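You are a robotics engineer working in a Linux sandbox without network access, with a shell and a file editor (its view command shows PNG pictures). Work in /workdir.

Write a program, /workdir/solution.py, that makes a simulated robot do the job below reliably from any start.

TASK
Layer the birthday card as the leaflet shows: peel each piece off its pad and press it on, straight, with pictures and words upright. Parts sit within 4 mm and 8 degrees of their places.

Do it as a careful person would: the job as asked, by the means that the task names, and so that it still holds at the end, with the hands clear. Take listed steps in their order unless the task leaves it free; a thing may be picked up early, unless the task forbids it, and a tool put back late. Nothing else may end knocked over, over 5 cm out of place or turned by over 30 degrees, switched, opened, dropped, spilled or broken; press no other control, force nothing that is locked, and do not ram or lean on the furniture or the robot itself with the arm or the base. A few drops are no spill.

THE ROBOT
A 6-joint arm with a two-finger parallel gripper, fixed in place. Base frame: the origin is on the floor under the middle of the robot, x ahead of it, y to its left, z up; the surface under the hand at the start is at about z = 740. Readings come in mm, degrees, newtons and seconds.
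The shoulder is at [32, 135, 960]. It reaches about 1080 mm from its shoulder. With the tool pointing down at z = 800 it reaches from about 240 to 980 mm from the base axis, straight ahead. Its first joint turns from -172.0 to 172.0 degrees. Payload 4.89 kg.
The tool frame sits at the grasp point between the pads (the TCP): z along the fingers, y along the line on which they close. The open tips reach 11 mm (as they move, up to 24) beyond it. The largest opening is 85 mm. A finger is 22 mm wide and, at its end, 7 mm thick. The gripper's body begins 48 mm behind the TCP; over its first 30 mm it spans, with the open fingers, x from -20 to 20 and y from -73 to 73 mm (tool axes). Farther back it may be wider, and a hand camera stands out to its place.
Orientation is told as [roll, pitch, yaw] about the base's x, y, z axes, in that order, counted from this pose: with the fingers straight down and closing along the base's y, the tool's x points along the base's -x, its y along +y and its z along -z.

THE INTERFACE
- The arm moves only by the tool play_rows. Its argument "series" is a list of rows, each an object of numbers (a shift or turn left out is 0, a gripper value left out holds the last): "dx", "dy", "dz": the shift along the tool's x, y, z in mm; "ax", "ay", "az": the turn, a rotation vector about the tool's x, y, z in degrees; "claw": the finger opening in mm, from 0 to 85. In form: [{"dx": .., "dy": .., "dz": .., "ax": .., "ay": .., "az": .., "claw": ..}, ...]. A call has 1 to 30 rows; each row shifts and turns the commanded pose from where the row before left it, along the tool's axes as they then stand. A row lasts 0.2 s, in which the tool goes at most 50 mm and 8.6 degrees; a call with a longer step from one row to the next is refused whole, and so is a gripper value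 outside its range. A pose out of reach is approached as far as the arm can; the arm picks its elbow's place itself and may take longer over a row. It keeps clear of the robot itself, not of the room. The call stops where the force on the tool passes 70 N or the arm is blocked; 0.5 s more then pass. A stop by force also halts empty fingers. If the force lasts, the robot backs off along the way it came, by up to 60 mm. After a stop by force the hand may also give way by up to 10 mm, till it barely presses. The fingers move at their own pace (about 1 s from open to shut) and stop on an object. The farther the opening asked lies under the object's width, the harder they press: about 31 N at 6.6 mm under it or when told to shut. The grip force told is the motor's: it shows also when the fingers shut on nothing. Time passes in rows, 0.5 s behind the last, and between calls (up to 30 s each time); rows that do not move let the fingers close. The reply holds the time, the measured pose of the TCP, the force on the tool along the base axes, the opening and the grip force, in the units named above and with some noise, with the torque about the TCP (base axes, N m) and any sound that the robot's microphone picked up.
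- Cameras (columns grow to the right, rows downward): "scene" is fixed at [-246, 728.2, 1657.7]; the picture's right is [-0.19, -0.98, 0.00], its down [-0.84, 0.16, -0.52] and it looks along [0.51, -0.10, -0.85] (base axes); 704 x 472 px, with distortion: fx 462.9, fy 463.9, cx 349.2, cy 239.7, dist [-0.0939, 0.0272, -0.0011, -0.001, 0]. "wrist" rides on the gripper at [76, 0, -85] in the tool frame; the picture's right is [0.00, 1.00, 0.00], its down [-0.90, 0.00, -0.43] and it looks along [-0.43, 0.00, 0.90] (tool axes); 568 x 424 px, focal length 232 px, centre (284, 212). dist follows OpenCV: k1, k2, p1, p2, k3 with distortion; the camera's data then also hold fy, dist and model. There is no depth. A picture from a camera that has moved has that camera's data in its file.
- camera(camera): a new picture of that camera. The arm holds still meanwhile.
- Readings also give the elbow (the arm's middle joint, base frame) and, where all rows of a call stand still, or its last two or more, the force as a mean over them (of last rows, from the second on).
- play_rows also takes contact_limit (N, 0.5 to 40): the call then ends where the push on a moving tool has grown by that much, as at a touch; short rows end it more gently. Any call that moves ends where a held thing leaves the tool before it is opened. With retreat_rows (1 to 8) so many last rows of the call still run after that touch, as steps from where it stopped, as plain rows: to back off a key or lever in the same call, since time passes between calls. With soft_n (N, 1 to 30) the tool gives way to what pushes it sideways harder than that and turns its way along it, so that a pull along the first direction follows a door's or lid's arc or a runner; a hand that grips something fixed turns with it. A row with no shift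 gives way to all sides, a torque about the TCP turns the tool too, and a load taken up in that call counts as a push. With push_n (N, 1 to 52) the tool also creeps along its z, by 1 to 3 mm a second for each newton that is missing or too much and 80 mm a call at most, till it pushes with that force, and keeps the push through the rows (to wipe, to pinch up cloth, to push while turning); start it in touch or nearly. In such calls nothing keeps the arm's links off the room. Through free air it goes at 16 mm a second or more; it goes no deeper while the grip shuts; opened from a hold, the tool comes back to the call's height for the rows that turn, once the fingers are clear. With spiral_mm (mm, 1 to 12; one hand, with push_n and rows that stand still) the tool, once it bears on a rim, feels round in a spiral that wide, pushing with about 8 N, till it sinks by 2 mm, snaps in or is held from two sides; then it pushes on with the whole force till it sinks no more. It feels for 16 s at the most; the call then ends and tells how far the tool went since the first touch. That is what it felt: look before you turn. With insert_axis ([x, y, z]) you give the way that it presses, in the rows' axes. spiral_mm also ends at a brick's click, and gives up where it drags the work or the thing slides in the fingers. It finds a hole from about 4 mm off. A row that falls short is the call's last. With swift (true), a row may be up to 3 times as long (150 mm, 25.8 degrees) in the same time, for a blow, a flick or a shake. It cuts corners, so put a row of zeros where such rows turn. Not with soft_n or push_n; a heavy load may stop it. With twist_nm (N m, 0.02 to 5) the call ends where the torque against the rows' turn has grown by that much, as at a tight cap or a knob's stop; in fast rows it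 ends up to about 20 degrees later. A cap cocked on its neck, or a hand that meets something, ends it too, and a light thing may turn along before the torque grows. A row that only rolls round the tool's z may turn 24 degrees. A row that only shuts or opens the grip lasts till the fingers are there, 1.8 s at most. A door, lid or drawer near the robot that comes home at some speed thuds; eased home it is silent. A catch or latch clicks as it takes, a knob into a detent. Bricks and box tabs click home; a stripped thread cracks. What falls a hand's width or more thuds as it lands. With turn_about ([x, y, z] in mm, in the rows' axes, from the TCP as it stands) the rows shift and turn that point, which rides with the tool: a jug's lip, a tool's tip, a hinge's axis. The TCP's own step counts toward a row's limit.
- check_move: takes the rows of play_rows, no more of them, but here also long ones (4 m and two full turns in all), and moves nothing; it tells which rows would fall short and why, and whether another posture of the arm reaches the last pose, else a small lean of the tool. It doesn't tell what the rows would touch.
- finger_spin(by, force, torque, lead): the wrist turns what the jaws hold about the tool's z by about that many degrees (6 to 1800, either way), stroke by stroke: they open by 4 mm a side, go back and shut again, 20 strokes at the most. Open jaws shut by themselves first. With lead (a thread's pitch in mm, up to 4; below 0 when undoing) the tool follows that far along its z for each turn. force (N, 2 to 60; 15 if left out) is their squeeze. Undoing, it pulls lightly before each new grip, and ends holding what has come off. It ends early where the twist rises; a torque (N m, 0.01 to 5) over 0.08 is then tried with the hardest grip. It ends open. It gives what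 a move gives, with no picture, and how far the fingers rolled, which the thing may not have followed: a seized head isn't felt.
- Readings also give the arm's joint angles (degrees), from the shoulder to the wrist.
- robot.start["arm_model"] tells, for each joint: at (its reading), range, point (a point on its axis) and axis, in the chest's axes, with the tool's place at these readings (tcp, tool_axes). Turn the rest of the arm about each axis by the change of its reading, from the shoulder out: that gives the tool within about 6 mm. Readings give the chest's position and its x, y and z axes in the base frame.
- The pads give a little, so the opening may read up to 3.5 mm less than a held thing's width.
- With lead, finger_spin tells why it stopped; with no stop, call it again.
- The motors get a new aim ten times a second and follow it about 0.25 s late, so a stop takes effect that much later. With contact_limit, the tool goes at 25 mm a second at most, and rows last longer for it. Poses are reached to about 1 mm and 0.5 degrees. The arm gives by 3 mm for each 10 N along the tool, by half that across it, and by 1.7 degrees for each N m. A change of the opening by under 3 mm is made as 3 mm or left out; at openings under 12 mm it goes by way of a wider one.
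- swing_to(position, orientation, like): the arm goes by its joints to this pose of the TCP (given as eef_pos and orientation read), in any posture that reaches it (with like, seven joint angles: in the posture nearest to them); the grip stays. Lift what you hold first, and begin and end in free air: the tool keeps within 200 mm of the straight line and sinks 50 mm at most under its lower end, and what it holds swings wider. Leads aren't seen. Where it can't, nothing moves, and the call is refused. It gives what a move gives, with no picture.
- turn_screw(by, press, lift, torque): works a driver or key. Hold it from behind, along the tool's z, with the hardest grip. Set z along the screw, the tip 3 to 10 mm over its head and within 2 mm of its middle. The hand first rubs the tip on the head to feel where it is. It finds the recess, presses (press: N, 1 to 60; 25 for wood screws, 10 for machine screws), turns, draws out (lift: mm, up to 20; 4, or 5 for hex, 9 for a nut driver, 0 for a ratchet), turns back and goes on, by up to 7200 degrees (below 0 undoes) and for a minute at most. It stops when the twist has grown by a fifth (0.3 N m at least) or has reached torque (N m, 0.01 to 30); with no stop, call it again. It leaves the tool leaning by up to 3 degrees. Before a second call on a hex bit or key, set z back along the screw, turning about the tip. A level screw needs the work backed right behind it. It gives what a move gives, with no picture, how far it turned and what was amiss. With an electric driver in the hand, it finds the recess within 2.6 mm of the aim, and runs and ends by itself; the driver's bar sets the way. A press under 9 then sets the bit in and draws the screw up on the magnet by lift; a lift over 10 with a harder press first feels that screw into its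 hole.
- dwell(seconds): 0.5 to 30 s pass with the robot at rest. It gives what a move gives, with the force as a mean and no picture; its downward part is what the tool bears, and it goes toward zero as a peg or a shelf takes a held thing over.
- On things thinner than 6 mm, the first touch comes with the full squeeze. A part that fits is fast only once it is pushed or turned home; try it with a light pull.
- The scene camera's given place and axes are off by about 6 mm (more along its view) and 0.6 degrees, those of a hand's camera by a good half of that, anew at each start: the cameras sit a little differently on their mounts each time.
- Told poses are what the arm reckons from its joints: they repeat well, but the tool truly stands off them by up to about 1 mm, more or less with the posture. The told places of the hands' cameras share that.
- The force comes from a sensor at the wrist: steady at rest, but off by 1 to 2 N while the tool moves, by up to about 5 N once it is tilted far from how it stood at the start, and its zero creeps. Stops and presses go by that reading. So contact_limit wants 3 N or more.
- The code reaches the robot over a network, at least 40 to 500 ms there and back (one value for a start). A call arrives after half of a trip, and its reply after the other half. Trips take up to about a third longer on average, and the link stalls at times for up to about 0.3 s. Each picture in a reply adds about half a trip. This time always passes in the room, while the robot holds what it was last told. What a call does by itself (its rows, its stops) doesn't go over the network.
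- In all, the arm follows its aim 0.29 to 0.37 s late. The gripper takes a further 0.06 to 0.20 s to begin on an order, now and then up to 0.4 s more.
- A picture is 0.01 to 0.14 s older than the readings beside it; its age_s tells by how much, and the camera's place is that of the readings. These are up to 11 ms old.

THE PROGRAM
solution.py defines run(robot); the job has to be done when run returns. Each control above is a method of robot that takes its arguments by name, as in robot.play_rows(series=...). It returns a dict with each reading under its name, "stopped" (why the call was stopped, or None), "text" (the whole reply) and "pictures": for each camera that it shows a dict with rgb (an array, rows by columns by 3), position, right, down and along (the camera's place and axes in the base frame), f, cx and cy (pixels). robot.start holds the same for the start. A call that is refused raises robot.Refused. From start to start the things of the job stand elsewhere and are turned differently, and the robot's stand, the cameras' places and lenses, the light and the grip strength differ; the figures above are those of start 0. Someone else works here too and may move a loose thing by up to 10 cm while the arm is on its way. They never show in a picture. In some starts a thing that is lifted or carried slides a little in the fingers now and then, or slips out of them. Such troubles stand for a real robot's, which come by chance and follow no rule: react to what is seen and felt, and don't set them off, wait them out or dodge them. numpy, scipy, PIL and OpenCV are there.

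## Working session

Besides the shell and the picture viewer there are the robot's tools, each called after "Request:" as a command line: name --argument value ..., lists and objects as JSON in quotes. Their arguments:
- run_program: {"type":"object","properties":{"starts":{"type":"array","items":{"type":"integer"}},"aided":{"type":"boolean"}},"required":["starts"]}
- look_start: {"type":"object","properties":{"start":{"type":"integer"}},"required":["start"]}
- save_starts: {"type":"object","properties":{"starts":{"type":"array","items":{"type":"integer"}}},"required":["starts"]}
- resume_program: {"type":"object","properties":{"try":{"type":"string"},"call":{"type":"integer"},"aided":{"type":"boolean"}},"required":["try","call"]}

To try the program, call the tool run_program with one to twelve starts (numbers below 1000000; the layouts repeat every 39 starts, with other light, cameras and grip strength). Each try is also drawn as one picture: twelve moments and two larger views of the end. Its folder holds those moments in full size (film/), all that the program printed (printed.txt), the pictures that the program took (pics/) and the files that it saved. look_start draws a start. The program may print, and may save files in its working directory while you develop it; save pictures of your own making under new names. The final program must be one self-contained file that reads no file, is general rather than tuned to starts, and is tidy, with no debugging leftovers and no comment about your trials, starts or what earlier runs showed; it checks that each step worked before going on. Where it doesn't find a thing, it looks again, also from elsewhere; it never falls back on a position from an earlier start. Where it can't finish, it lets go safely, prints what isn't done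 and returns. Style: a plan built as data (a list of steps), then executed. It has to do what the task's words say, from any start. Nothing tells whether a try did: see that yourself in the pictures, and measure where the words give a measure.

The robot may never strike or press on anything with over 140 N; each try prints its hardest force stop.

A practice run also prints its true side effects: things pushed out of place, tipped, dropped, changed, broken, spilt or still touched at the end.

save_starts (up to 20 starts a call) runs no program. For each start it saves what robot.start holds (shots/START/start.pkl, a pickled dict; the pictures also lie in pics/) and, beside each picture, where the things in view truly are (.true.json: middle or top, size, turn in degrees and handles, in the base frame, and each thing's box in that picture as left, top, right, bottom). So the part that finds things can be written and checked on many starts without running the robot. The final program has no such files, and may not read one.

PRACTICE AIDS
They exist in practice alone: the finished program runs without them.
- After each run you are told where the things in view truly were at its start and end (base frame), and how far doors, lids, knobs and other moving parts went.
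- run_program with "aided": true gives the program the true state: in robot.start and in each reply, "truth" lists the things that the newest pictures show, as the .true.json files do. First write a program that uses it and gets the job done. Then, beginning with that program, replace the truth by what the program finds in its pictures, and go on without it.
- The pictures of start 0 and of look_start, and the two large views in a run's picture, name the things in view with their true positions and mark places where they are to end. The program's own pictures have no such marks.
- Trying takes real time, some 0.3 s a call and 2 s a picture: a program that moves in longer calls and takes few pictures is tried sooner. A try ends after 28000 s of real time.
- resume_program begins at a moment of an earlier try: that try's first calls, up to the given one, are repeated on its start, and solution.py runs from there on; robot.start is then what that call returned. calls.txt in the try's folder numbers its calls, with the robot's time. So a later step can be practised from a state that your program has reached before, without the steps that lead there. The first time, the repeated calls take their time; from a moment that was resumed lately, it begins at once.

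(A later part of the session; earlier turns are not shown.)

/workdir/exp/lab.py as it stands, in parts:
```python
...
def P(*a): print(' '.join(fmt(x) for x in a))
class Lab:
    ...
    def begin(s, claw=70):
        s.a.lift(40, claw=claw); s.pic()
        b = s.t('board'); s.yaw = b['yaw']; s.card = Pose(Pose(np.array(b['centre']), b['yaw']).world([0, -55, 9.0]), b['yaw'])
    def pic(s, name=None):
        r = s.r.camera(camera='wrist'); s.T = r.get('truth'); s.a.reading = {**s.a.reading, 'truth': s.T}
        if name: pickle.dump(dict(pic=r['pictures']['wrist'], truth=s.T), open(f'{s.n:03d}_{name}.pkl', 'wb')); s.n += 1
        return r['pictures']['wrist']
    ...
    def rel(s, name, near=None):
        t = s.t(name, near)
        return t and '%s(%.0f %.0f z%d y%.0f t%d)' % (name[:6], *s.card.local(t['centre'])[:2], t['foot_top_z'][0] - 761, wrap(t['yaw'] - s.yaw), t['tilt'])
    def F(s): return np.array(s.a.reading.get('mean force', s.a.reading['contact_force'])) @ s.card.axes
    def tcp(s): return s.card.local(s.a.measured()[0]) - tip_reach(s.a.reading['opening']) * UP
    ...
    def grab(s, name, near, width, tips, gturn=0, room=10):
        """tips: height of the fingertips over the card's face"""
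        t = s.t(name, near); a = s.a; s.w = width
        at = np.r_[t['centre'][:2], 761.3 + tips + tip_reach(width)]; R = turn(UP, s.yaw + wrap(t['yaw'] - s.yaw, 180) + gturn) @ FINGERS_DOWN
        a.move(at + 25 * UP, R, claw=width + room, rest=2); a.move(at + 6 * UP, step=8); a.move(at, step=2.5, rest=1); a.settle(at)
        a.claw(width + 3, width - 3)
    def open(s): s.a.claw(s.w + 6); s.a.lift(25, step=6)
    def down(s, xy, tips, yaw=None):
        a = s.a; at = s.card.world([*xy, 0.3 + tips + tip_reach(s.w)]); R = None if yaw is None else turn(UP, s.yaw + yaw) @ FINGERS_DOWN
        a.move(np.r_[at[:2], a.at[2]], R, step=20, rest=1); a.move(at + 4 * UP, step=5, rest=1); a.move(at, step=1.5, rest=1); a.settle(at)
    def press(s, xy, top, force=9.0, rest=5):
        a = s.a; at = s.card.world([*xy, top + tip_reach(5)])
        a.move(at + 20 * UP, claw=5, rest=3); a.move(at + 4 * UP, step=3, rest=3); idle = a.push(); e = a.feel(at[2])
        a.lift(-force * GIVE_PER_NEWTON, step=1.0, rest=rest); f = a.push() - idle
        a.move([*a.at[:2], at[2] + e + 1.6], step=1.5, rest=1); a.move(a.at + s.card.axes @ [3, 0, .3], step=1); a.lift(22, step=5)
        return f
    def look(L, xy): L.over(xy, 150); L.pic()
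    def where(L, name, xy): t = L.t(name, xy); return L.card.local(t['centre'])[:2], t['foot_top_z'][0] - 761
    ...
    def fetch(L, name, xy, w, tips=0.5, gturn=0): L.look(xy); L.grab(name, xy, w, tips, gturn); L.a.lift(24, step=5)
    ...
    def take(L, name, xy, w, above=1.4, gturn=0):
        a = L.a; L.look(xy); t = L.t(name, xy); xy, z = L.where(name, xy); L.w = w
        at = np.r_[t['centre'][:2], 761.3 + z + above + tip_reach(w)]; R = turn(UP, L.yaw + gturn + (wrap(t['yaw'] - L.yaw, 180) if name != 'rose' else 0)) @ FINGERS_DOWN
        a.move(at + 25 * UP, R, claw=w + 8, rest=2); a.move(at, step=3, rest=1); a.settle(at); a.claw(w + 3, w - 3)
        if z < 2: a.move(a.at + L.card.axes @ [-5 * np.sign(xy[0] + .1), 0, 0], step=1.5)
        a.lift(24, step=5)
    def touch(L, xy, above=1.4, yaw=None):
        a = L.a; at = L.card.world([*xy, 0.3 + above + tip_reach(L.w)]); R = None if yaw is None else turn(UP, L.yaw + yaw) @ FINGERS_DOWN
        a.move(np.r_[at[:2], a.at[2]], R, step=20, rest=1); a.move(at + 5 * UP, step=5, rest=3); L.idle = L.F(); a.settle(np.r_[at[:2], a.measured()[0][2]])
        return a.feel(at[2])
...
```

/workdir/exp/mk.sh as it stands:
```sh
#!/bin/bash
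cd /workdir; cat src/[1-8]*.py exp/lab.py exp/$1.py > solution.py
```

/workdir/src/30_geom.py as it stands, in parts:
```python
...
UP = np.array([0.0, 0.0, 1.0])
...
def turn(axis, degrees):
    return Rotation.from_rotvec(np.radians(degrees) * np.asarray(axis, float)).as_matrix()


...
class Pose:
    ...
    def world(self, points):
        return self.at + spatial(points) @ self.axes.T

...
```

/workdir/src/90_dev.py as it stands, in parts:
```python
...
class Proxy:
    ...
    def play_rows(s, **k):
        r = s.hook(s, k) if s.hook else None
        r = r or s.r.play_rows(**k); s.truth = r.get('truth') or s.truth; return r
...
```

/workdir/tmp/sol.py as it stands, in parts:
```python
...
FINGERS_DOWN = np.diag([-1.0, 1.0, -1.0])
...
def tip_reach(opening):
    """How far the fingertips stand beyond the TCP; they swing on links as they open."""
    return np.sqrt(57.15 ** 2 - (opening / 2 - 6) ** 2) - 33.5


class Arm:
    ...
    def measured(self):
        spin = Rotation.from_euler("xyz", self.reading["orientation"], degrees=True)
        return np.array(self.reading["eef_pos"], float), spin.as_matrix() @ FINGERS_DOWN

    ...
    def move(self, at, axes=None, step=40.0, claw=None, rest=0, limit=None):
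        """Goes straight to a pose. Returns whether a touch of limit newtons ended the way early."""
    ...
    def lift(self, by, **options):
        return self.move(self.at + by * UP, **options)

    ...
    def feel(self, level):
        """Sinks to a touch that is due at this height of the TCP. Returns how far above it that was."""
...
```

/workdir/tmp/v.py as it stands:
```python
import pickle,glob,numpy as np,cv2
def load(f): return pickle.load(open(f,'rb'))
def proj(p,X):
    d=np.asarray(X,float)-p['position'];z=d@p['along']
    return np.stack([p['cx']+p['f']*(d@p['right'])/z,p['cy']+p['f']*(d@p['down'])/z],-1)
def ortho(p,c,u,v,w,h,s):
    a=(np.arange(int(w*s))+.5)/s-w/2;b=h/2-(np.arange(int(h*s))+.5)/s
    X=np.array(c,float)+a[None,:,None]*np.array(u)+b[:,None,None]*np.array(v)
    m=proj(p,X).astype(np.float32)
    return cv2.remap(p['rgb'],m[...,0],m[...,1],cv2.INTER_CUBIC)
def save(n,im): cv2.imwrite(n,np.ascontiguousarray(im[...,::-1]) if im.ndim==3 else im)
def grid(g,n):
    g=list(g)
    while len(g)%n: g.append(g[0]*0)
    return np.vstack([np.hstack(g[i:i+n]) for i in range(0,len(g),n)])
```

```bash
cd /workdir
cat > exp/e8.py <<'EOF'
def run(robot):
    L = Lab(robot); a = L.a; L.begin(); rng = np.random.default_rng(1)
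    home = (-40, -45); L.take('rose', (175, -15), 19.5); L.touch(home); L.open(); L.look(home)
    variants = dict(base=(5, (0, 0), 9, 0), wide=(11, (0, 0), None, 0), wider=(15, (0, 0), None, 0), one=(20, (0, 13.5), 9, 0), lean=(5, (0, 0), None, 8), shut=(0, (0, 0), 9, 0))
    for name, (claw, off, top, lean) in variants.items():
        R = turn(UP, L.yaw) @ turn([0, 1, 0], lean) @ FINGERS_DOWN; res = []; z0 = None
        for k in range(16):
            t = L.t('rose', home); p = L.where('rose', home)[0]
            if t['tilt'] > 8 or np.linalg.norm(p - home) > 12 or L.t('blank')['tilt'] > 2: P('astray', L.rel('rose'), L.rel('blank')); return
            d = rng.uniform(-1, 1, 2)
            at = L.card.world([*(p + off + d), 9.3]) - R[:, 2] * tip_reach(claw)
            if z0 is None:
                a.move(at + 14 * UP, R, claw=claw, rest=6); a.move(at + 4 * UP, step=3, rest=2); L.idle = L.F(); z0 = at[2] + a.feel(at[2]); a.lift(4, step=2)
            else:
                at[2] = z0; a.move(at + (9.3 + 2 - level) * UP); a.move(at - 2 * UP, step=1, rest=3); f = L.F() - L.idle; a.at = at - 2 * UP; a.move(at + 3.5 * UP, step=1.5, rest=1)
            level = z0 - 761 + R[2, 2] * tip_reach(claw)
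            if L.where('rose', home)[1] > 1:
                P('  cling', name, k, d, L.rel('rose'), L.rel('blank')); res.append('X')
                for j in range(4):
                    a.move([*a.at[:2], z0 - 2], step=1, rest=1); a.move(a.at + L.card.axes @ [2.5 * (-1) ** j, 0, 0], step=1); a.move([*a.at[:2], z0 + 3.5], step=1.5, rest=1)
                    if L.where('rose', home)[1] <= 1: break
                P('   freed after', j + 1, L.rel('rose'), L.rel('blank'))
            else: res.append('.')
        P(name, 'level', level, 'F', f, ''.join(res)); a.lift(12)
EOF
exp/mk.sh e8
```

```text
(no output)
```

Request:
resume_program --try "024_start14" --call 104 --aided true

```text
start 14: the program ran to its end; ended at 566 s after 229 calls; force stops 0; side effects: bc rose0 is still touched; picture: runs/037_start14/film.png
truly, at the start (base frame, mm): floral mat middle [145.0, 788.0, 766.0], turned -45.0 degrees; dandelion tile middle [216.0, 859.0, 766.0], turned -45.0 degrees; floral mat middle [87.0, 846.0, 766.0], turned -45.0 degrees; dandelion tile middle [158.0, 917.0, 766.0], turned -45.0 degrees; floral mat middle [29.0, 904.0, 766.0], turned -45.0 degrees; dandelion tile middle [100.0, 975.0, 766.0], turned -45.0 degrees; mug topper middle [519.0, 555.0, 766.0], turned -45.0 degrees; purple butterfly topper middle [463.0, 612.0, 766.0], turned -45.0 degrees; yellow butterfly topper middle [576.0, 499.0, 766.0], turned -45.0 degrees; champagne foil strip middle [329.0, 831.0, 766.0], turned -45.0 degrees; sentiment strip middle [435.0, 725.0, 766.0], turned -45.0 degrees; paper rose middle [392.0, 541.0, 769.0], turned -45.0 degrees; paper rose middle [435.0, 499.0, 769.0], turned -45.0 degrees; resin bow middle [491.0, 442.0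, 768.0], turned -45.0 degrees; penciled card blank middle [279.0, 675.0, 760.0], turned -45.0 degrees; card making board middle [318.0, 714.0, 752.0], turned -45.0 degrees
truly, at the end (base frame, mm): floral mat middle [326.0, 645.0, 763.0], turned -45.0 degrees; dandelion tile middle [216.0, 859.0, 766.0], turned -45.0 degrees; floral mat middle [288.0, 684.0, 763.0], turned -45.0 degrees; dandelion tile middle [158.0, 917.0, 766.0], turned -45.0 degrees; floral mat middle [248.0, 723.0, 763.0], turned -45.0 degrees; dandelion tile middle [100.0, 975.0, 766.0], turned -45.0 degrees; mug topper middle [519.0, 555.0, 766.0], turned -45.0 degrees; yellow butterfly topper middle [576.0, 499.0, 766.0], turned -45.0 degrees; champagne foil strip middle [329.0, 831.0, 766.0], turned -45.0 degrees; sentiment strip middle [435.0, 725.0, 766.0], turned -45.0 degrees; paper rose middle [221.0, 671.0, 768.0], turned -47.0 degrees; penciled card blank middle [279.0, 675.0, 760.0], turned -45.0 degrees; card making board middle [318.0, 714.0, 752.0], turned -45.0 degrees; birthday card leaflet middle [499.0, 927.0, 873.0], turned -44.0 degrees
base level 9.6 F [0.36 -0.26 3.9] ................
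wide level 8.0 F [-0.91 0.77 3.0] ................
wider level 6.5 F [0.20 0.86 2.8] ................
one level 9.6 F [0.91 -0.26 3.9] ................
astray rose(-38 -44 z-1 y-2 t19) blank(0 -0 z-2 y0 t0)
```

```bash
cd /workdir && cat > exp/e8.py <<'EOF'
def run(robot):
    L = Lab(robot); a = L.a; L.begin(); rng = np.random.default_rng(1)
    home = np.array([-40, -45]); L.take('rose', (175, -15), 19.5); L.touch(home); L.open(); L.look(home)
    R = turn(UP, L.yaw) @ FINGERS_DOWN
    W = lambda p, z, claw=5: L.card.world([*p, z + tip_reach(claw)])
    def state(): return L.rel('rose'), L.rel('blank'), L.F() - L.idle, L.tcp()
    a.move(W(home, 20), R, claw=5, rest=6); L.idle = L.F()
    for name, nudge, depth, rest in (('long', 0, 2.6, 20), ('hard', 0, 4.5, 3), ('fresh', 1, 2.6, 3), ('freshlong', 1, 2.6, 20)):
        res = []
        for k in range(16):
            t = L.t('rose', home); p = L.where('rose', home)[0]
            if t['tilt'] > 8 or np.linalg.norm(p - home) > 14 or L.t('blank')['tilt'] > 2: P('astray', *state()); return
            if nudge:
                s = np.array([1 if p[0] < home[0] else -1, 0])
                rows = []
                for q, z, st in ((p - 25 * s, 13, 20), (p - 25 * s, 1.8, 5), (p - 17.5 * s, 1.8, 3), (p - 24 * s, 1.8, 4), (p - 24 * s, 14, 6)):
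                    rows += a.rows(W(q, z), R, st, 8) + [{'dz': 0}]; a.at, a.axes = W(q, z), R
                a.reading = robot.play_rows(series=rows); p = L.where('rose', home)[0]
            d = rng.uniform(-1, 1, 2)
            a.move(W(p + d, 13), rest=1); a.move(W(p + d, 9.6 - depth), step=1, rest=rest); f = L.F() - L.idle; a.move(W(p + d, 13.2), step=1.5, rest=2)
            if L.where('rose', home)[1] > 1:
                P('  cling', name, k, d, f, *state()); res.append('X'); L.pic('cling')
                for j in range(4):
                    a.move(W(p + d, 7.6), step=1, rest=1); d = d + [2.5 * (-1) ** j, 0]; a.move(W(p + d, 7.6), step=1); a.move(W(p + d, 13.2), step=1.5, rest=2)
                    if L.where('rose', home)[1] <= 1: break
                P('   freed after', j + 1, *state())
            else: res.append('.')
        P(name, 'F', f, ''.join(res))
EOF
exp/mk.sh e8
```

```text
(no output)
```

Request:
resume_program --try "024_start14" --call 104 --aided true

```text
start 14: the program ran to its end; ended at 849 s after 247 calls; force stops 0; side effects: none; picture: runs/038_start14/film.png
truly, at the start (base frame, mm): floral mat middle [145.0, 788.0, 766.0], turned -45.0 degrees; dandelion tile middle [216.0, 859.0, 766.0], turned -45.0 degrees; floral mat middle [87.0, 846.0, 766.0], turned -45.0 degrees; dandelion tile middle [158.0, 917.0, 766.0], turned -45.0 degrees; floral mat middle [29.0, 904.0, 766.0], turned -45.0 degrees; dandelion tile middle [100.0, 975.0, 766.0], turned -45.0 degrees; mug topper middle [519.0, 555.0, 766.0], turned -45.0 degrees; purple butterfly topper middle [463.0, 612.0, 766.0], turned -45.0 degrees; yellow butterfly topper middle [576.0, 499.0, 766.0], turned -45.0 degrees; champagne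 foil strip middle [329.0, 831.0, 766.0], turned -45.0 degrees; sentiment strip middle [435.0, 725.0, 766.0], turned -45.0 degrees; paper rose middle [392.0, 541.0, 769.0], turned -45.0 degrees; paper rose middle [435.0, 499.0, 769.0], turned -45.0 degrees; resin bow middle [491.0, 442.0, 768.0], turned -45.0 degrees; penciled card blank middle [279.0, 675.0, 760.0], turned -45.0 degrees; card making board middle [318.0, 714.0, 752.0], turned -45.0 degrees
truly, at the end (base frame, mm): dandelion tile middle [216.0, 859.0, 766.0], turned -45.0 degrees; floral mat middle [288.0, 684.0, 763.0], turned -45.0 degrees; dandelion tile middle [158.0, 917.0, 766.0], turned -45.0 degrees; floral mat middle [248.0, 724.0, 763.0], turned -45.0 degrees; dandelion tile middle [100.0, 975.0, 766.0], turned -45.0 degrees; mug topper middle [519.0, 555.0, 766.0], turned -45.0 degrees; champagne foil strip middle [329.0, 831.0, 766.0], turned -45.0 degrees; sentiment strip middle [435.0, 725.0, 766.0], turned -45.0 degrees; paper rose middle [218.0, 672.0, 765.0], turned -45.0 degrees; penciled card blank middle [279.0, 676.0, 760.0], turned -45.0 degrees; card making board middle [318.0, 714.0, 752.0], turned -45.0 degrees; birthday card leaflet middle [499.0, 927.0, 873.0], turned -44.0 degrees
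long F [0.11 -0.63 6.9] ................
  cling hard 14 [-0.45 -0.99] [0.54 0.05 8.1] rose(-40 -45 z3 y0 t2) blank(1 1 z-2 y0 t2) [0.06 0.28 -0.01] [-39.7 -47.6 12.9]
   freed after 1 rose(-39 -45 z0 y0 t0) blank(1 1 z-2 y0 t0) [-0.16 0.06 0.14] [-36.9 -48.0 13.1]
hard F [-1.5 0.28 8.6] ..............X.
fresh F [-0.33 -0.94 5.6] ................
freshlong F [-0.63 -0.62 4.3] ................
```

```bash
cd /workdir
cat > exp/e8.py <<'EOF'
def run(robot):
    L = Lab(robot); a = L.a; L.begin(); rng = np.random.default_rng(2)
    home = np.array([-40, -45]); L.take('rose', (175, -15), 19.5); L.touch(home); L.open(); L.look(home)
    def state(): return L.rel('rose'), L.rel('blank'), L.tcp()
    for name, claw, off, lean in (('base', 5, (0, 0), 0), ('c2', 0, (0, 0), 0), ('c8', 8, (0, 0), 0), ('wide', 11, (0, 0), 0), ('one', 20, (0, 13.5), 0), ('onelean', 20, (0, 13.5), 3), ('lean', 5, (0, 0), 3)):
        R = turn(UP, L.yaw) @ turn([0, 1, 0], lean) @ FINGERS_DOWN
        W = lambda p, z: L.card.world([*(p + off), z]) - R[:, 2] * tip_reach(claw)
        p = L.where('rose', home)[0]
        a.move(W(p, 22), R, claw=claw, rest=8); a.move(W(p, 13), step=3, rest=2); L.idle = L.F(); top = 9 + a.feel(W(p, 9)[2]); a.move(W(p, 13.5), step=2, rest=1)
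        res = []
        for k in range(50):
            t = L.t('rose', home); p = L.where('rose', home)[0]
            if t['tilt'] > 8 or np.linalg.norm(p - home) > 14 or L.t('blank')['tilt'] > 2: P('astray', name, ''.join(res), *state()); return
            d = rng.uniform(-1, 1, 2); rows = []
            for z, st, rest in ((top + 3, 5, 0), (top - 3.5, 1.3, 3), (top + 4, 1.9, 1)):
                rows += a.rows(W(p + d, z), R, st, 8) + [{'dz': 0}] * rest; a.at, a.axes = W(p + d, z), R
            a.reading = robot.play_rows(series=rows); a.at = (a.at * 3 + a.measured()[0]) / 4
            if L.where('rose', home)[1] > 1:
                s0 = state(); res.append('X')
                for j in range(5):
                    a.move(W(p + d, top - 2), step=1, rest=1); d = d + [2.5 * (-1) ** j, 0]; a.move(W(p + d, top - 2), step=1); a.move(W(p + d, top + 4), step=1.5, rest=2)
                    if L.where('rose', home)[1] <= 1: break
                P('  ', *s0, 'freed after', j + 1, L.rel('rose'))
            else: res.append('.')
        P(name, top, a.reading['opening'], ''.join(res), L.tcp()[:2] - off - p - d)
EOF
exp/mk.sh e8
```

```text
(no output)
```

Request:
resume_program --try "024_start14" --call 104 --aided true

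```text
start 14: the program ran to its end; ended at 308 s after 49 calls; force stops 0; side effects: bc rose0 is still touched; picture: runs/039_start14/film.png
truly, at the start (base frame, mm): floral mat middle [145.0, 788.0, 766.0], turned -45.0 degrees; dandelion tile middle [216.0, 859.0, 766.0], turned -45.0 degrees; floral mat middle [87.0, 846.0, 766.0], turned -45.0 degrees; dandelion tile middle [158.0, 917.0, 766.0], turned -45.0 degrees; floral mat middle [29.0, 904.0, 766.0], turned -45.0 degrees; dandelion tile middle [100.0, 975.0, 766.0], turned -45.0 degrees; mug topper middle [519.0, 555.0, 766.0], turned -45.0 degrees; purple butterfly topper middle [463.0, 612.0, 766.0], turned -45.0 degrees; yellow butterfly topper middle [576.0, 499.0, 766.0], turned -45.0 degrees; champagne foil strip middle [329.0, 831.0, 766.0], turned -45.0 degrees; sentiment strip middle [435.0, 725.0, 766.0], turned -45.0 degrees; paper rose middle [392.0, 541.0, 769.0], turned -45.0 degrees; paper rose middle [435.0, 499.0, 769.0], turned -45.0 degrees; resin bow middle [491.0, 442.0, 768.0], turned -45.0 degrees; penciled card blank middle [279.0, 675.0, 760.0], turned -45.0 degrees; card making board middle [318.0, 714.0, 752.0], turned -45.0 degrees
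truly, at the end (base frame, mm): dandelion tile middle [216.0, 859.0, 766.0], turned -45.0 degrees; floral mat middle [289.0, 684.0, 763.0], turned -45.0 degrees; dandelion tile middle [158.0, 917.0, 766.0], turned -45.0 degrees; floral mat middle [249.0, 724.0, 763.0], turned -45.0 degrees; dandelion tile middle [100.0, 975.0, 766.0], turned -45.0 degrees; mug topper middle [519.0, 555.0, 766.0], turned -45.0 degrees; champagne foil strip middle [329.0, 831.0, 766.0], turned -45.0 degrees; sentiment strip middle [435.0, 725.0, 766.0], turned -45.0 degrees; paper rose middle [222.0, 673.0, 768.0], turned -45.0 degrees; penciled card blank middle [279.0, 676.0, 760.0], turned -45.0 degrees; card making board middle [318.0, 714.0, 752.0], turned -45.0 degrees; birthday card leaflet middle [499.0, 927.0, 873.0], turned -44.0 degrees
astray base ......................... rose(-39 -42 z0 y0 t19) blank(-1 1 z-2 y0 t0) [-39.9 -45.7 13.6]
```

```bash
cd /workdir; grep -v '^  ' runs/039_start14/printed.txt
```

```text
astray base ......................... rose(-39 -42 z0 y0 t19) blank(-1 1 z-2 y0 t0) [-39.9 -45.7 13.6]
```

```bash
cd /workdir && cat > exp/e8.py <<'EOF'
VARIANTS = (('base', 5, (0, 0), (5, 3), 130),)
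def run(robot):
    L = Lab(robot); a = L.a; L.begin(); rng = np.random.default_rng(3)
    home = np.array([-40, -45]); L.take('rose', (175, -15), 19.5); L.touch(home); L.open(); L.look(home)
    def state(): return L.rel('rose'), L.rel('blank'), L.tcp()
    def up(): return L.where('rose', home)[1] > 1 or L.t('rose', home)['tilt'] > 4
    for name, claw, off, spread, n in VARIANTS:
        R = turn(UP, L.yaw) @ FINGERS_DOWN
        W = lambda p, z: L.card.world([*(p + off), z]) - R[:, 2] * tip_reach(claw)
        p = L.where('rose', home)[0]
        a.move(W(p, 22), R, claw=claw, rest=8); a.move(W(p, 13), step=3, rest=2); L.idle = L.F(); top = 9 + a.feel(W(p, 9)[2]); a.move(W(p, 13.5), step=2, rest=1)
        res = []
        for k in range(n):
            p = L.where('rose', home)[0]
            if up() or np.linalg.norm(p - home) > 14 or L.t('blank')['tilt'] > 2: P('astray', name, ''.join(res), *state()); return
            d = rng.uniform(-1, 1, 2) * spread; rows = []
            for z, st, rest in ((top + 3, 8, 1), (top - 3.0, 1.3, 2)):
                rows += a.rows(W(p + d, z), R, st, 8) + [{'dz': 0}] * rest; a.at, a.axes = W(p + d, z), R
            a.reading = robot.play_rows(series=rows); rec = [*(L.tcp()[:2] - p), L.tcp()[2], *(L.F() - L.idle)]
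            a.move(W(p + d, top + 4), R, step=1.9, rest=1)
            open('rec.txt', 'a').write(name + ' ' + ' '.join('%.2f' % x for x in rec + [up()]) + '\n')
            if up():
                s0 = state(); res.append('X')
                for j in range(6):
                    a.move(W(p + d, top - 2), step=1, rest=1); d = d + [2.5 * (-1) ** j, 0]; a.move(W(p + d, top - 2), step=1); a.move(W(p + d, top + 4), step=1.5, rest=2)
                    if not up(): break
                P('  ', rec, *s0[:2], 'freed after', j + 1, L.rel('rose'))
            else: res.append('.')
        P(name, top, a.reading['opening'], ''.join(res))
EOF
exp/mk.sh e8
```

```text
(no output)
```

Request:
resume_program --try "024_start14" --call 104 --aided true

```text
start 14: the program ran to its end; ended at 786 s after 288 calls; force stops 0; side effects: none; picture: runs/040_start14/film.png
truly, at the start (base frame, mm): floral mat middle [145.0, 788.0, 766.0], turned -45.0 degrees; dandelion tile middle [216.0, 859.0, 766.0], turned -45.0 degrees; floral mat middle [87.0, 846.0, 766.0], turned -45.0 degrees; dandelion tile middle [158.0, 917.0, 766.0], turned -45.0 degrees; floral mat middle [29.0, 904.0, 766.0], turned -45.0 degrees; dandelion tile middle [100.0, 975.0, 766.0], turned -45.0 degrees; mug topper middle [519.0, 555.0, 766.0], turned -45.0 degrees; purple butterfly topper middle [463.0, 612.0, 766.0], turned -45.0 degrees; yellow butterfly topper middle [576.0, 499.0, 766.0], turned -45.0 degrees; champagne foil strip middle [329.0, 831.0, 766.0], turned -45.0 degrees; sentiment strip middle [435.0, 725.0, 766.0], turned -45.0 degrees; paper rose middle [392.0, 541.0, 769.0], turned -45.0 degrees; paper rose middle [435.0, 499.0, 769.0], turned -45.0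 degrees; resin bow middle [491.0, 442.0, 768.0], turned -45.0 degrees; penciled card blank middle [279.0, 675.0, 760.0], turned -45.0 degrees; card making board middle [318.0, 714.0, 752.0], turned -45.0 degrees
truly, at the end (base frame, mm): floral mat middle [327.0, 645.0, 763.0], turned -45.0 degrees; dandelion tile middle [216.0, 859.0, 766.0], turned -45.0 degrees; floral mat middle [289.0, 683.0, 763.0], turned -45.0 degrees; dandelion tile middle [158.0, 917.0, 766.0], turned -45.0 degrees; floral mat middle [249.0, 723.0, 763.0], turned -45.0 degrees; dandelion tile middle [100.0, 975.0, 766.0], turned -45.0 degrees; mug topper middle [519.0, 555.0, 766.0], turned -45.0 degrees; champagne foil strip middle [329.0, 831.0, 766.0], turned -45.0 degrees; sentiment strip middle [435.0, 725.0, 766.0], turned -45.0 degrees; paper rose middle [220.0, 667.0, 765.0], turned -45.0 degrees; penciled card blank middle [279.0, 675.0, 760.0], turned -45.0 degrees; card making board middle [318.0, 714.0, 752.0], turned -45.0 degrees; birthday card leaflet middle [499.0, 927.0, 873.0], turned -44.0 degrees
   [1.6 0.85 9.4 -0.91 -0.45 5.4] rose(-39 -48 z0 y-1 t13) blank(-1 1 z-2 y0 t0) freed after 1 rose(-37 -46 z0 y0 t0)
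   [-5.3 2.5 9.4 -2.3 0.83 5.0] rose(-37 -48 z4 y0 t2) blank(0 -0 z-2 y1 t2) freed after 1 rose(-36 -48 z0 y0 t0)
base 9.5 4.4 ...........................................................................................................................X.....X
```

```bash
cd /workdir
grep -E '^(laid|check|hand|card|SLID|press|lower|exit)' runs/024_start14/log.txt | cut -c1-130 | head -48
python3 - <<'EOF'
import pickle,glob,json,numpy as np
for d in sorted(glob.glob('shots/*'),key=lambda s:int(s.split('/')[1]))[:39]:
    s=pickle.load(open(d+'/start.pkl','rb')); T=json.load(open(sorted(glob.glob(d+'/pics/*scene*.true.json'))[0]))
    T=T if isinstance(T,list) else list(T.values())[0]
    c=[t for t in T if 'blank' in t['name']]
    print(d[6:],np.round(s['eef_pos']).astype(int),s['orientation'][2],c and (c[0]['centre'][:2],c[0]['yaw']),end=' | ')
EOF
python3 -c "
import sys; sys.path.insert(0,'tmp')
from v import *
fs=sorted(glob.glob('runs/024_start14/*.pkl'))[10:16]+glob.glob('runs/038_start14/*cling.pkl')
print(fs)
save('tmp/a.png',grid([load(f)['pic']['rgb'] for f in fs if 'locate' not in f],3))"
```

```text
card [62 62 0.14] [0.00 0.21 0.00]
hand pic 10 0.79 vs place [-1.1 -0.37 26.8] 0.12 vs truth [0.74 0.24 2.5] 0.00 tilt 0
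lower 0.29 [-0.01 0.25 0.29]
card [60 60 0.15] [-0.00 0.21 0.00]
laid pic 11 0.81 vs place [-1.5 0.50 0.00] 0.00 vs truth [0.99 0.70 2.7] -0.02 tilt 0
press -0.01 8.0 2.8
exit 1.5
card [89 89 0.10] [-0.24 0.52 0.00]
check pic 12 0.81 vs place [-1.00 0.50 0.00] 0.00 vs truth [0.56 0.47 2.7] -0.08 tilt 0
card [79 79 0.08] [-0.02 -0.27 0.00]
hand pic 14 0.70 vs place [-0.96 -0.77 27.3] 0.01 vs truth [0.42 1.1 3.0] 0.00 tilt 0
lower 0.09 [0.69 -0.66 0.09]
card [79 79 0.08] [-0.01 -0.12 0.00]
laid pic 15 0.86 vs place [1.00 0.50 0.00] 0.00 vs truth [0.95 0.85 2.7] 0.01 tilt 0
press 0.09 10.0 0.80
exit 1.9
card [97 97 0.10] [-0.13 0.16 0.00]
check pic 16 0.81 vs place [0.50 0.50 0.00] 0.00 vs truth [0.34 1.0 2.7] -0.03 tilt 0
card [49 49 0.13] [-0.09 -0.08 0.00]
hand pic 18 0.72 vs place [0.32 0.48 26.5] -0.09 vs truth [0.61 0.83 3.2] 0.00 tilt 1
lower 0.09 [-0.05 -0.64 0.09]
card [49 49 0.28] [-0.21 -0.42 0.00]
laid pic 19 0.85 vs place [0.50 0.50 0.00] 0.00 vs truth [0.59 0.49 2.7] 0.02 tilt 0
press -0.11 8.1 6.0
exit 1.6
card [83 83 0.12] [0.22 0.45 0.00]
check pic 20 0.79 vs place [0.50 0.50 0.00] 0.00 vs truth [0.82 0.98 2.7] -0.02 tilt 0
card [62 62 0.11] [-0.00 -0.06 0.00]
hand pic 22 0.75 vs place [-0.53 -0.20 22.9] 0.10 vs truth [0.09 0.10 3.6] 0.00 tilt 1
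lower 0.10 [0.35 -0.38 0.10]
card [62 62 0.14] [0.00 -0.07 0.00]
laid pic 23 0.82 vs place [0.50 0.50 0.00] 0.00 vs truth [0.40 0.07 2.7] -0.05 tilt 0
press -0.01 8.9 6.0
exit 1.8
card [91 91 0.11] [0.10 0.36 0.00]
check pic 24 0.88 vs place [-0.00 1.0 0.00] 0.00 vs truth [-0.02 0.99 2.7] 0.02 tilt 0
card [77 77 0.12] [-0.32 -0.30 0.00]
hand pic 26 0.64 vs place [0.24 0.05 20.1] 0.04 vs truth [0.46 1.1 2.7] 0.10 tilt 0
lower 0.07 [-0.17 -0.37 0.07]
card [77 77 0.13] [-0.02 0.02 0.00]
laid pic 27 0.86 vs place [0.00 0.00 0.00] 0.00 vs truth [0.90 0.40 2.7] 0.09 tilt 0
press 0.09 8.5 5.2
exit 1.5
card [99 99 0.12] [0.18 0.05 0.00]
check pic 28 0.87 vs place [0.00 0.00 0.00] 0.00 vs truth [1.1 0.45 2.7] -0.00 tilt 0
card [45 45 0.12] [-0.18 -0.05 0.00]
hand pic 30 0.76 vs place [0.15 0.50 19.7] -0.21 vs truth [0.92 0.14 2.4] -0.16 tilt 0
lower -0.19 [0.53 -0.34 -0.19]
['runs/024_start14/010_carry_0.pkl', 'runs/024_start14/011_release_0.pkl', 'runs/024_start14/012_confirm_0.pkl', 'runs/024_start14/013_locate_1.pkl', 'runs/024_start14/014_carry_1.pkl', 'runs/024_start14/015_release_1.pkl', 'runs/038_start14/000_cling.pkl']Traceback (most recent call last):
  File "<stdin>", line 5, in <module>
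TypeError: 'float' object is not iterable
```

View /workdir/tmp/a.png

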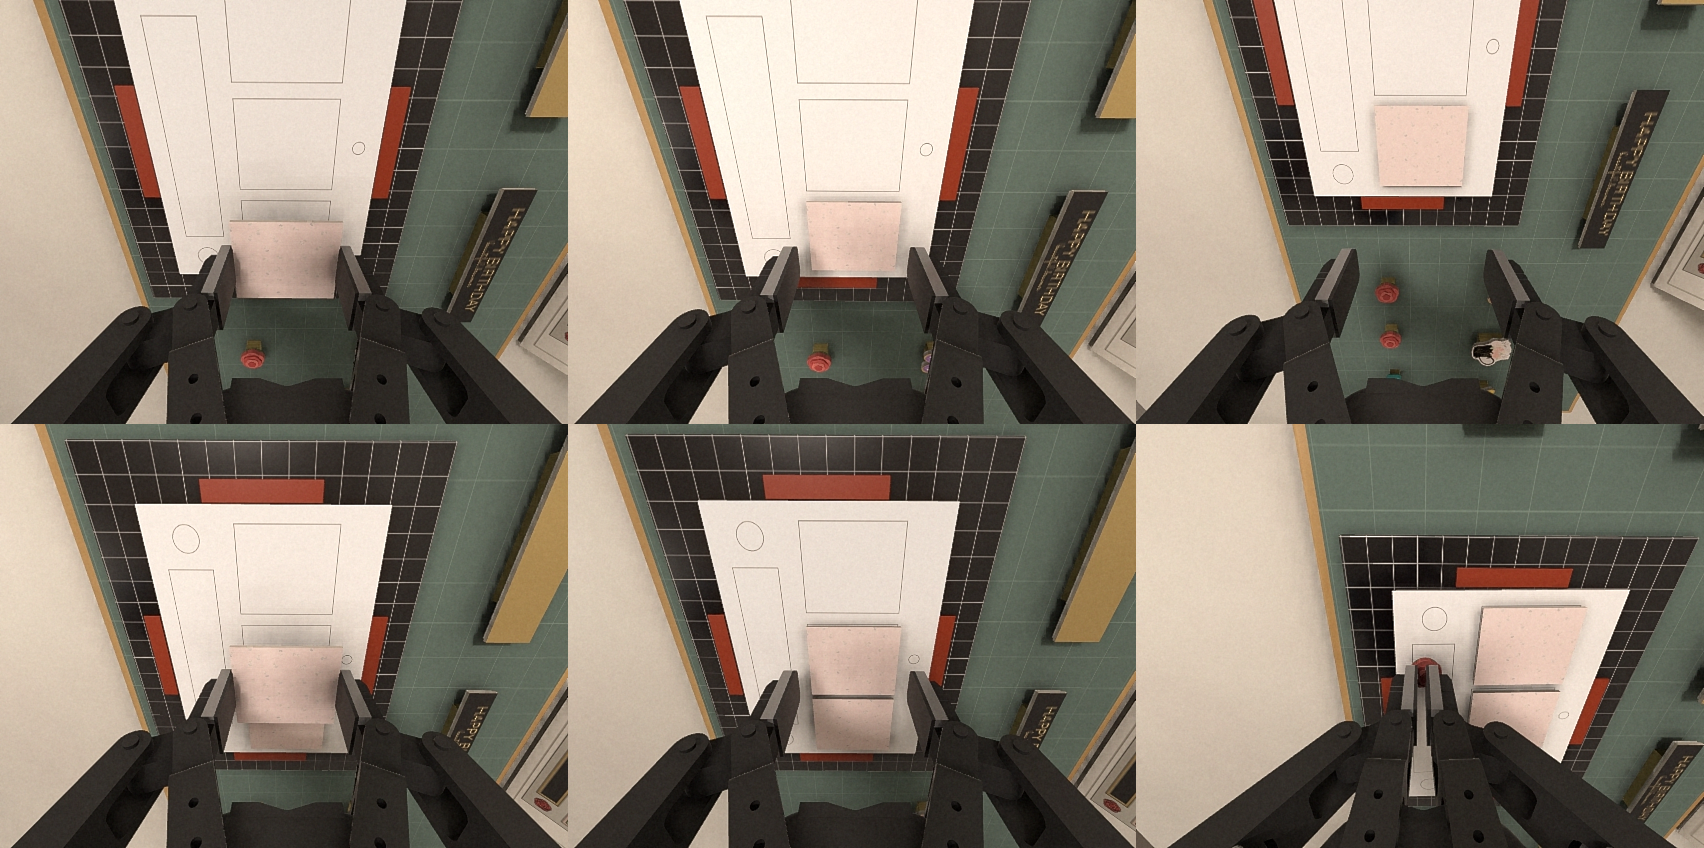

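```bash
cd /workdir && cat > exp/e9.py <<'EOF'
def run(robot):
    L = Lab(robot); a = L.a; L.begin()
    def trial(name, w, home, z, under, off, way):
        xy = np.add(home, off); L.down(xy, z + .7, 0); L.open(); L.press(home, z + 4); L.look(home)
        L.grab(name, xy, w, z + .9); s0 = L.rel(name), L.rel(under, home); idle = L.F(); fs = []
        for i in range(4):
            a.move(a.at + L.card.axes @ [1.8 * way[0], 1.8 * way[1], .15], step=.6); fs.append((L.F() - idle)[:2] @ way)
        a.lift(4, step=2, rest=1); came = L.where(under, home)[1] > z - 3
        P('LOWER CAME' if came else 'ok', way, *s0, '->', L.rel(name), L.rel(under, home), fs)
        if came:
            p = L.where(under, home)[0]; a.move(a.at + L.card.axes @ [*(home - p), 0], rest=1); a.lift(-4.5, step=2); return False
        a.lift(12); return True
    def series(name, w, home, z, under, cases):
        for off, way in cases:
            if not trial(name, w, np.array(home), z, under, off, way):
                L.open(); L.press(home, z + 4); L.look(home); L.grab(name, home, w, z + .9); tq = []
                for i in range(5): a.move(a.at, turn(UP, 2.5) @ a.axes, rest=1); tq.append(a.reading['torque'][2])
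                a.lift(4, step=2, rest=1); P('   twist', tq, L.rel(name), L.rel(under, home))
                if L.where(under, home)[1] > z - 3: a.move(a.at, turn(UP, -12.5) @ a.axes); a.lift(-4, step=2); L.open(); L.press(home, z + 4); return
                a.lift(12)
        L.down(home, z + .7, 0); L.open(); L.press(home, z + 4)
    L.fetch('dandelion', (-175, 85), 48)
    series('dandelion', 48, (56, 12), 4, 'floral', [((-8, 0), (1, 0)), ((0, 6), (0, -1)), ((-12, 4), (0, 1)), ((4, -5), (0, -1)), ((5, 0), (1, 0))])
    L.fetch('yellow', (335, 85), 26)
    series('yellow', 26, (56, 12), 8, 'dandelion', [((-8, 0), (1, 0)), ((0, 6), (0, -1))])
    L.fetch('foil', (-75, 145), 26); L.down((0, -41), 0.7); L.open(); L.press((0, -41), 4); L.fetch('sentiment', (75, 145), 19)
    series('sentiment', 19, (0, -41), 4, 'foil', [((-8, 0), (1, 0)), ((0, 4), (0, -1)), ((6, 0), (1, 0))])
EOF
exp/mk.sh e9; python3 - <<'EOF'
import pickle,glob,json,numpy as np
for d in sorted(glob.glob('shots/*'),key=lambda s:int(s.split('/')[1]))[:39:2]:
    s=pickle.load(open(d+'/start.pkl','rb')); T=json.load(open(sorted(glob.glob(d+'/pics/*scene*.true.json'))[0]))
    T=[v for v in T.values() if isinstance(v,list)][0]
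    c=[t for t in T if 'blank' in t['name']]
    print(d[6:],np.round(s['eef_pos']).astype(int),s['orientation'][2],c and (np.round(c[0]['centre'][:2]).astype(int).tolist(),c[0]['yaw']),end=' | ')
EOF
```

```text
0 [ 511  230 1007] 0.0 [] | 2 [-120  439 1044] 0.1 [] | 4 [ 500  226 1034] -0.1 [] | 6 [ 209  450 1092] 0.0 ([315, 640], -45.0) | 8 [-20 458 994] 0.0 ([209, 675], -45.0) | 10 [-113  453 1015] 0.0 [] | 12 [  12  574 1060] 0.0 ([279, 675], -45.0) | 14 [ 103  431 1020] 0.0 ([279, 675], -45.0) | 16 [ 270  493 1098] -0.1 [] | 18 [ 300  351 1024] 0.4 ([244, 640], -45.0) | 20 [ 446 -116 1000] 0.1 [] | 22 [ 257  478 1016] 0.1 ([244, 640], -45.0) | 24 [ 336  536 1064] -0.1 ([244, 640], -45.0) | 26 [ 410  376 1094] 0.0 [] | 28 [ -69  512 1047] 0.0 ([244, 640], -45.0) | 30 [ 448 -223 1000] 0.0 [] | 32 [ 357  279 1052] 0.0 [] | 34 [  57  439 1024] 0.1 ([244, 640], -45.0) | 36 [ 519  212 1004] 0.0 [] | 38 [ 282  400 1086] 0.0 ([279, 675], -45.0) | 
```

Request:
resume_program --try "024_start14" --call 104 --aided true

```text
start 14: the program ran to its end; ended at 751 s after 367 calls; force stops 0; side effects: none; picture: runs/041_start14/film.png
truly, at the start (base frame, mm): floral mat middle [145.0, 788.0, 766.0], turned -45.0 degrees; dandelion tile middle [216.0, 859.0, 766.0], turned -45.0 degrees; floral mat middle [87.0, 846.0, 766.0], turned -45.0 degrees; dandelion tile middle [158.0, 917.0, 766.0], turned -45.0 degrees; floral mat middle [29.0, 904.0, 766.0], turned -45.0 degrees; dandelion tile middle [100.0, 975.0, 766.0], turned -45.0 degrees; mug topper middle [519.0, 555.0, 766.0], turned -45.0 degrees; purple butterfly topper middle [463.0, 612.0, 766.0], turned -45.0 degrees; yellow butterfly topper middle [576.0, 499.0, 766.0],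 turned -45.0 degrees; champagne foil strip middle [329.0, 831.0, 766.0], turned -45.0 degrees; sentiment strip middle [435.0, 725.0, 766.0], turned -45.0 degrees; paper rose middle [392.0, 541.0, 769.0], turned -45.0 degrees; paper rose middle [435.0, 499.0, 769.0], turned -45.0 degrees; resin bow middle [491.0, 442.0, 768.0], turned -45.0 degrees; penciled card blank middle [279.0, 675.0, 760.0], turned -45.0 degrees; card making board middle [318.0, 714.0, 752.0], turned -45.0 degrees
truly, at the end (base frame, mm): floral mat middle [332.0, 639.0, 763.0], turned -44.0 degrees; dandelion tile middle [328.0, 647.0, 767.0], turned -44.0 degrees; floral mat middle [289.0, 684.0, 763.0], turned -45.0 degrees; dandelion tile middle [158.0, 917.0, 766.0], turned -45.0 degrees; floral mat middle [249.0, 724.0, 763.0], turned -45.0 degrees; dandelion tile middle [100.0, 975.0, 766.0], turned -45.0 degrees; mug topper middle [519.0, 555.0, 766.0], turned -45.0 degrees; yellow butterfly topper middle [332.0, 652.0, 771.0], turned -44.0 degrees; champagne foil strip middle [250.0, 647.0, 763.0], turned -45.0 degrees; sentiment strip middle [250.0, 646.0, 767.0], turned -45.0 degrees; paper rose middle [392.0, 541.0, 769.0], turned -45.0 degrees; penciled card blank middle [280.0, 676.0, 760.0], turned -45.0 degrees; card making board middle [318.0, 714.0, 752.0], turned -45.0 degrees; birthday card leaflet middle [499.0, 927.0, 873.0], turned -44.0 degrees
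LOWER CAME [1 0] dandel(47 12 z4 y0 t0) floral(54 13 z0 y0 t0) -> dandel(56 12 z8 y0 t0) floral(63 13 z4 y0 t0) [0.00 -0.28 -0.42 0.07]
   twist [0.01 0.03 0.01 0.02 0.01] dandel(49 11 z8 y13 t0) floral(56 13 z4 y13 t0)
LOWER CAME [1 0] yellow(49 12 z8 y0 t0) dandel(49 10 z4 y0 t0) -> yellow(54 11 z12 y0 t0) dandel(54 10 z8 y0 t0) [-0.46 0.25 0.04 -0.18]
   twist [0.02 0.02 0.01 0.01 0.01] yellow(57 13 z12 y13 t0) dandel(57 12 z4 y0 t0)
LOWER CAME [0 -1] yellow(57 20 z8 y1 t0) dandel(57 13 z4 y0 t0) -> yellow(56 13 z12 y1 t0) dandel(57 6 z8 y0 t0) [-0.05 0.09 -0.69 -0.33]
   twist [0.00 0.01 0.00 0.01 0.01] yellow(54 21 z12 y13 t0) dandel(57 14 z8 y13 t0)
ok [1 0] sentim(-8 -42 z4 y0 t0) foil(0 -41 z0 y0 t0) -> sentim(1 -41 z7 y0 t0) foil(2 -42 z0 y0 t0) [-1.2 -0.11 0.38 -0.25]
LOWER CAME [0 -1] sentim(-1 -36 z4 y0 t0) foil(2 -40 z0 y0 t0) -> sentim(-1 -42 z8 y0 t0) foil(2 -45 z4 y0 t0) [0.63 -0.22 -0.15 -0.36]
   twist [0.02 0.01 0.00 0.02 0.02] sentim(-4 -39 z7 y13 t0) foil(-1 -42 z0 y0 t0)
LOWER CAME [1 0] sentim(6 -40 z4 y0 t0) foil(0 -41 z0 y0 t0) -> sentim(14 -40 z8 y0 t0) foil(8 -40 z4 y0 t0) [-0.31 -0.17 0.11 -0.10]
   twist [0.02 0.01 0.01 0.01 0.02] sentim(6 -40 z7 y13 t0) foil(-1 -40 z0 y0 t0)
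```

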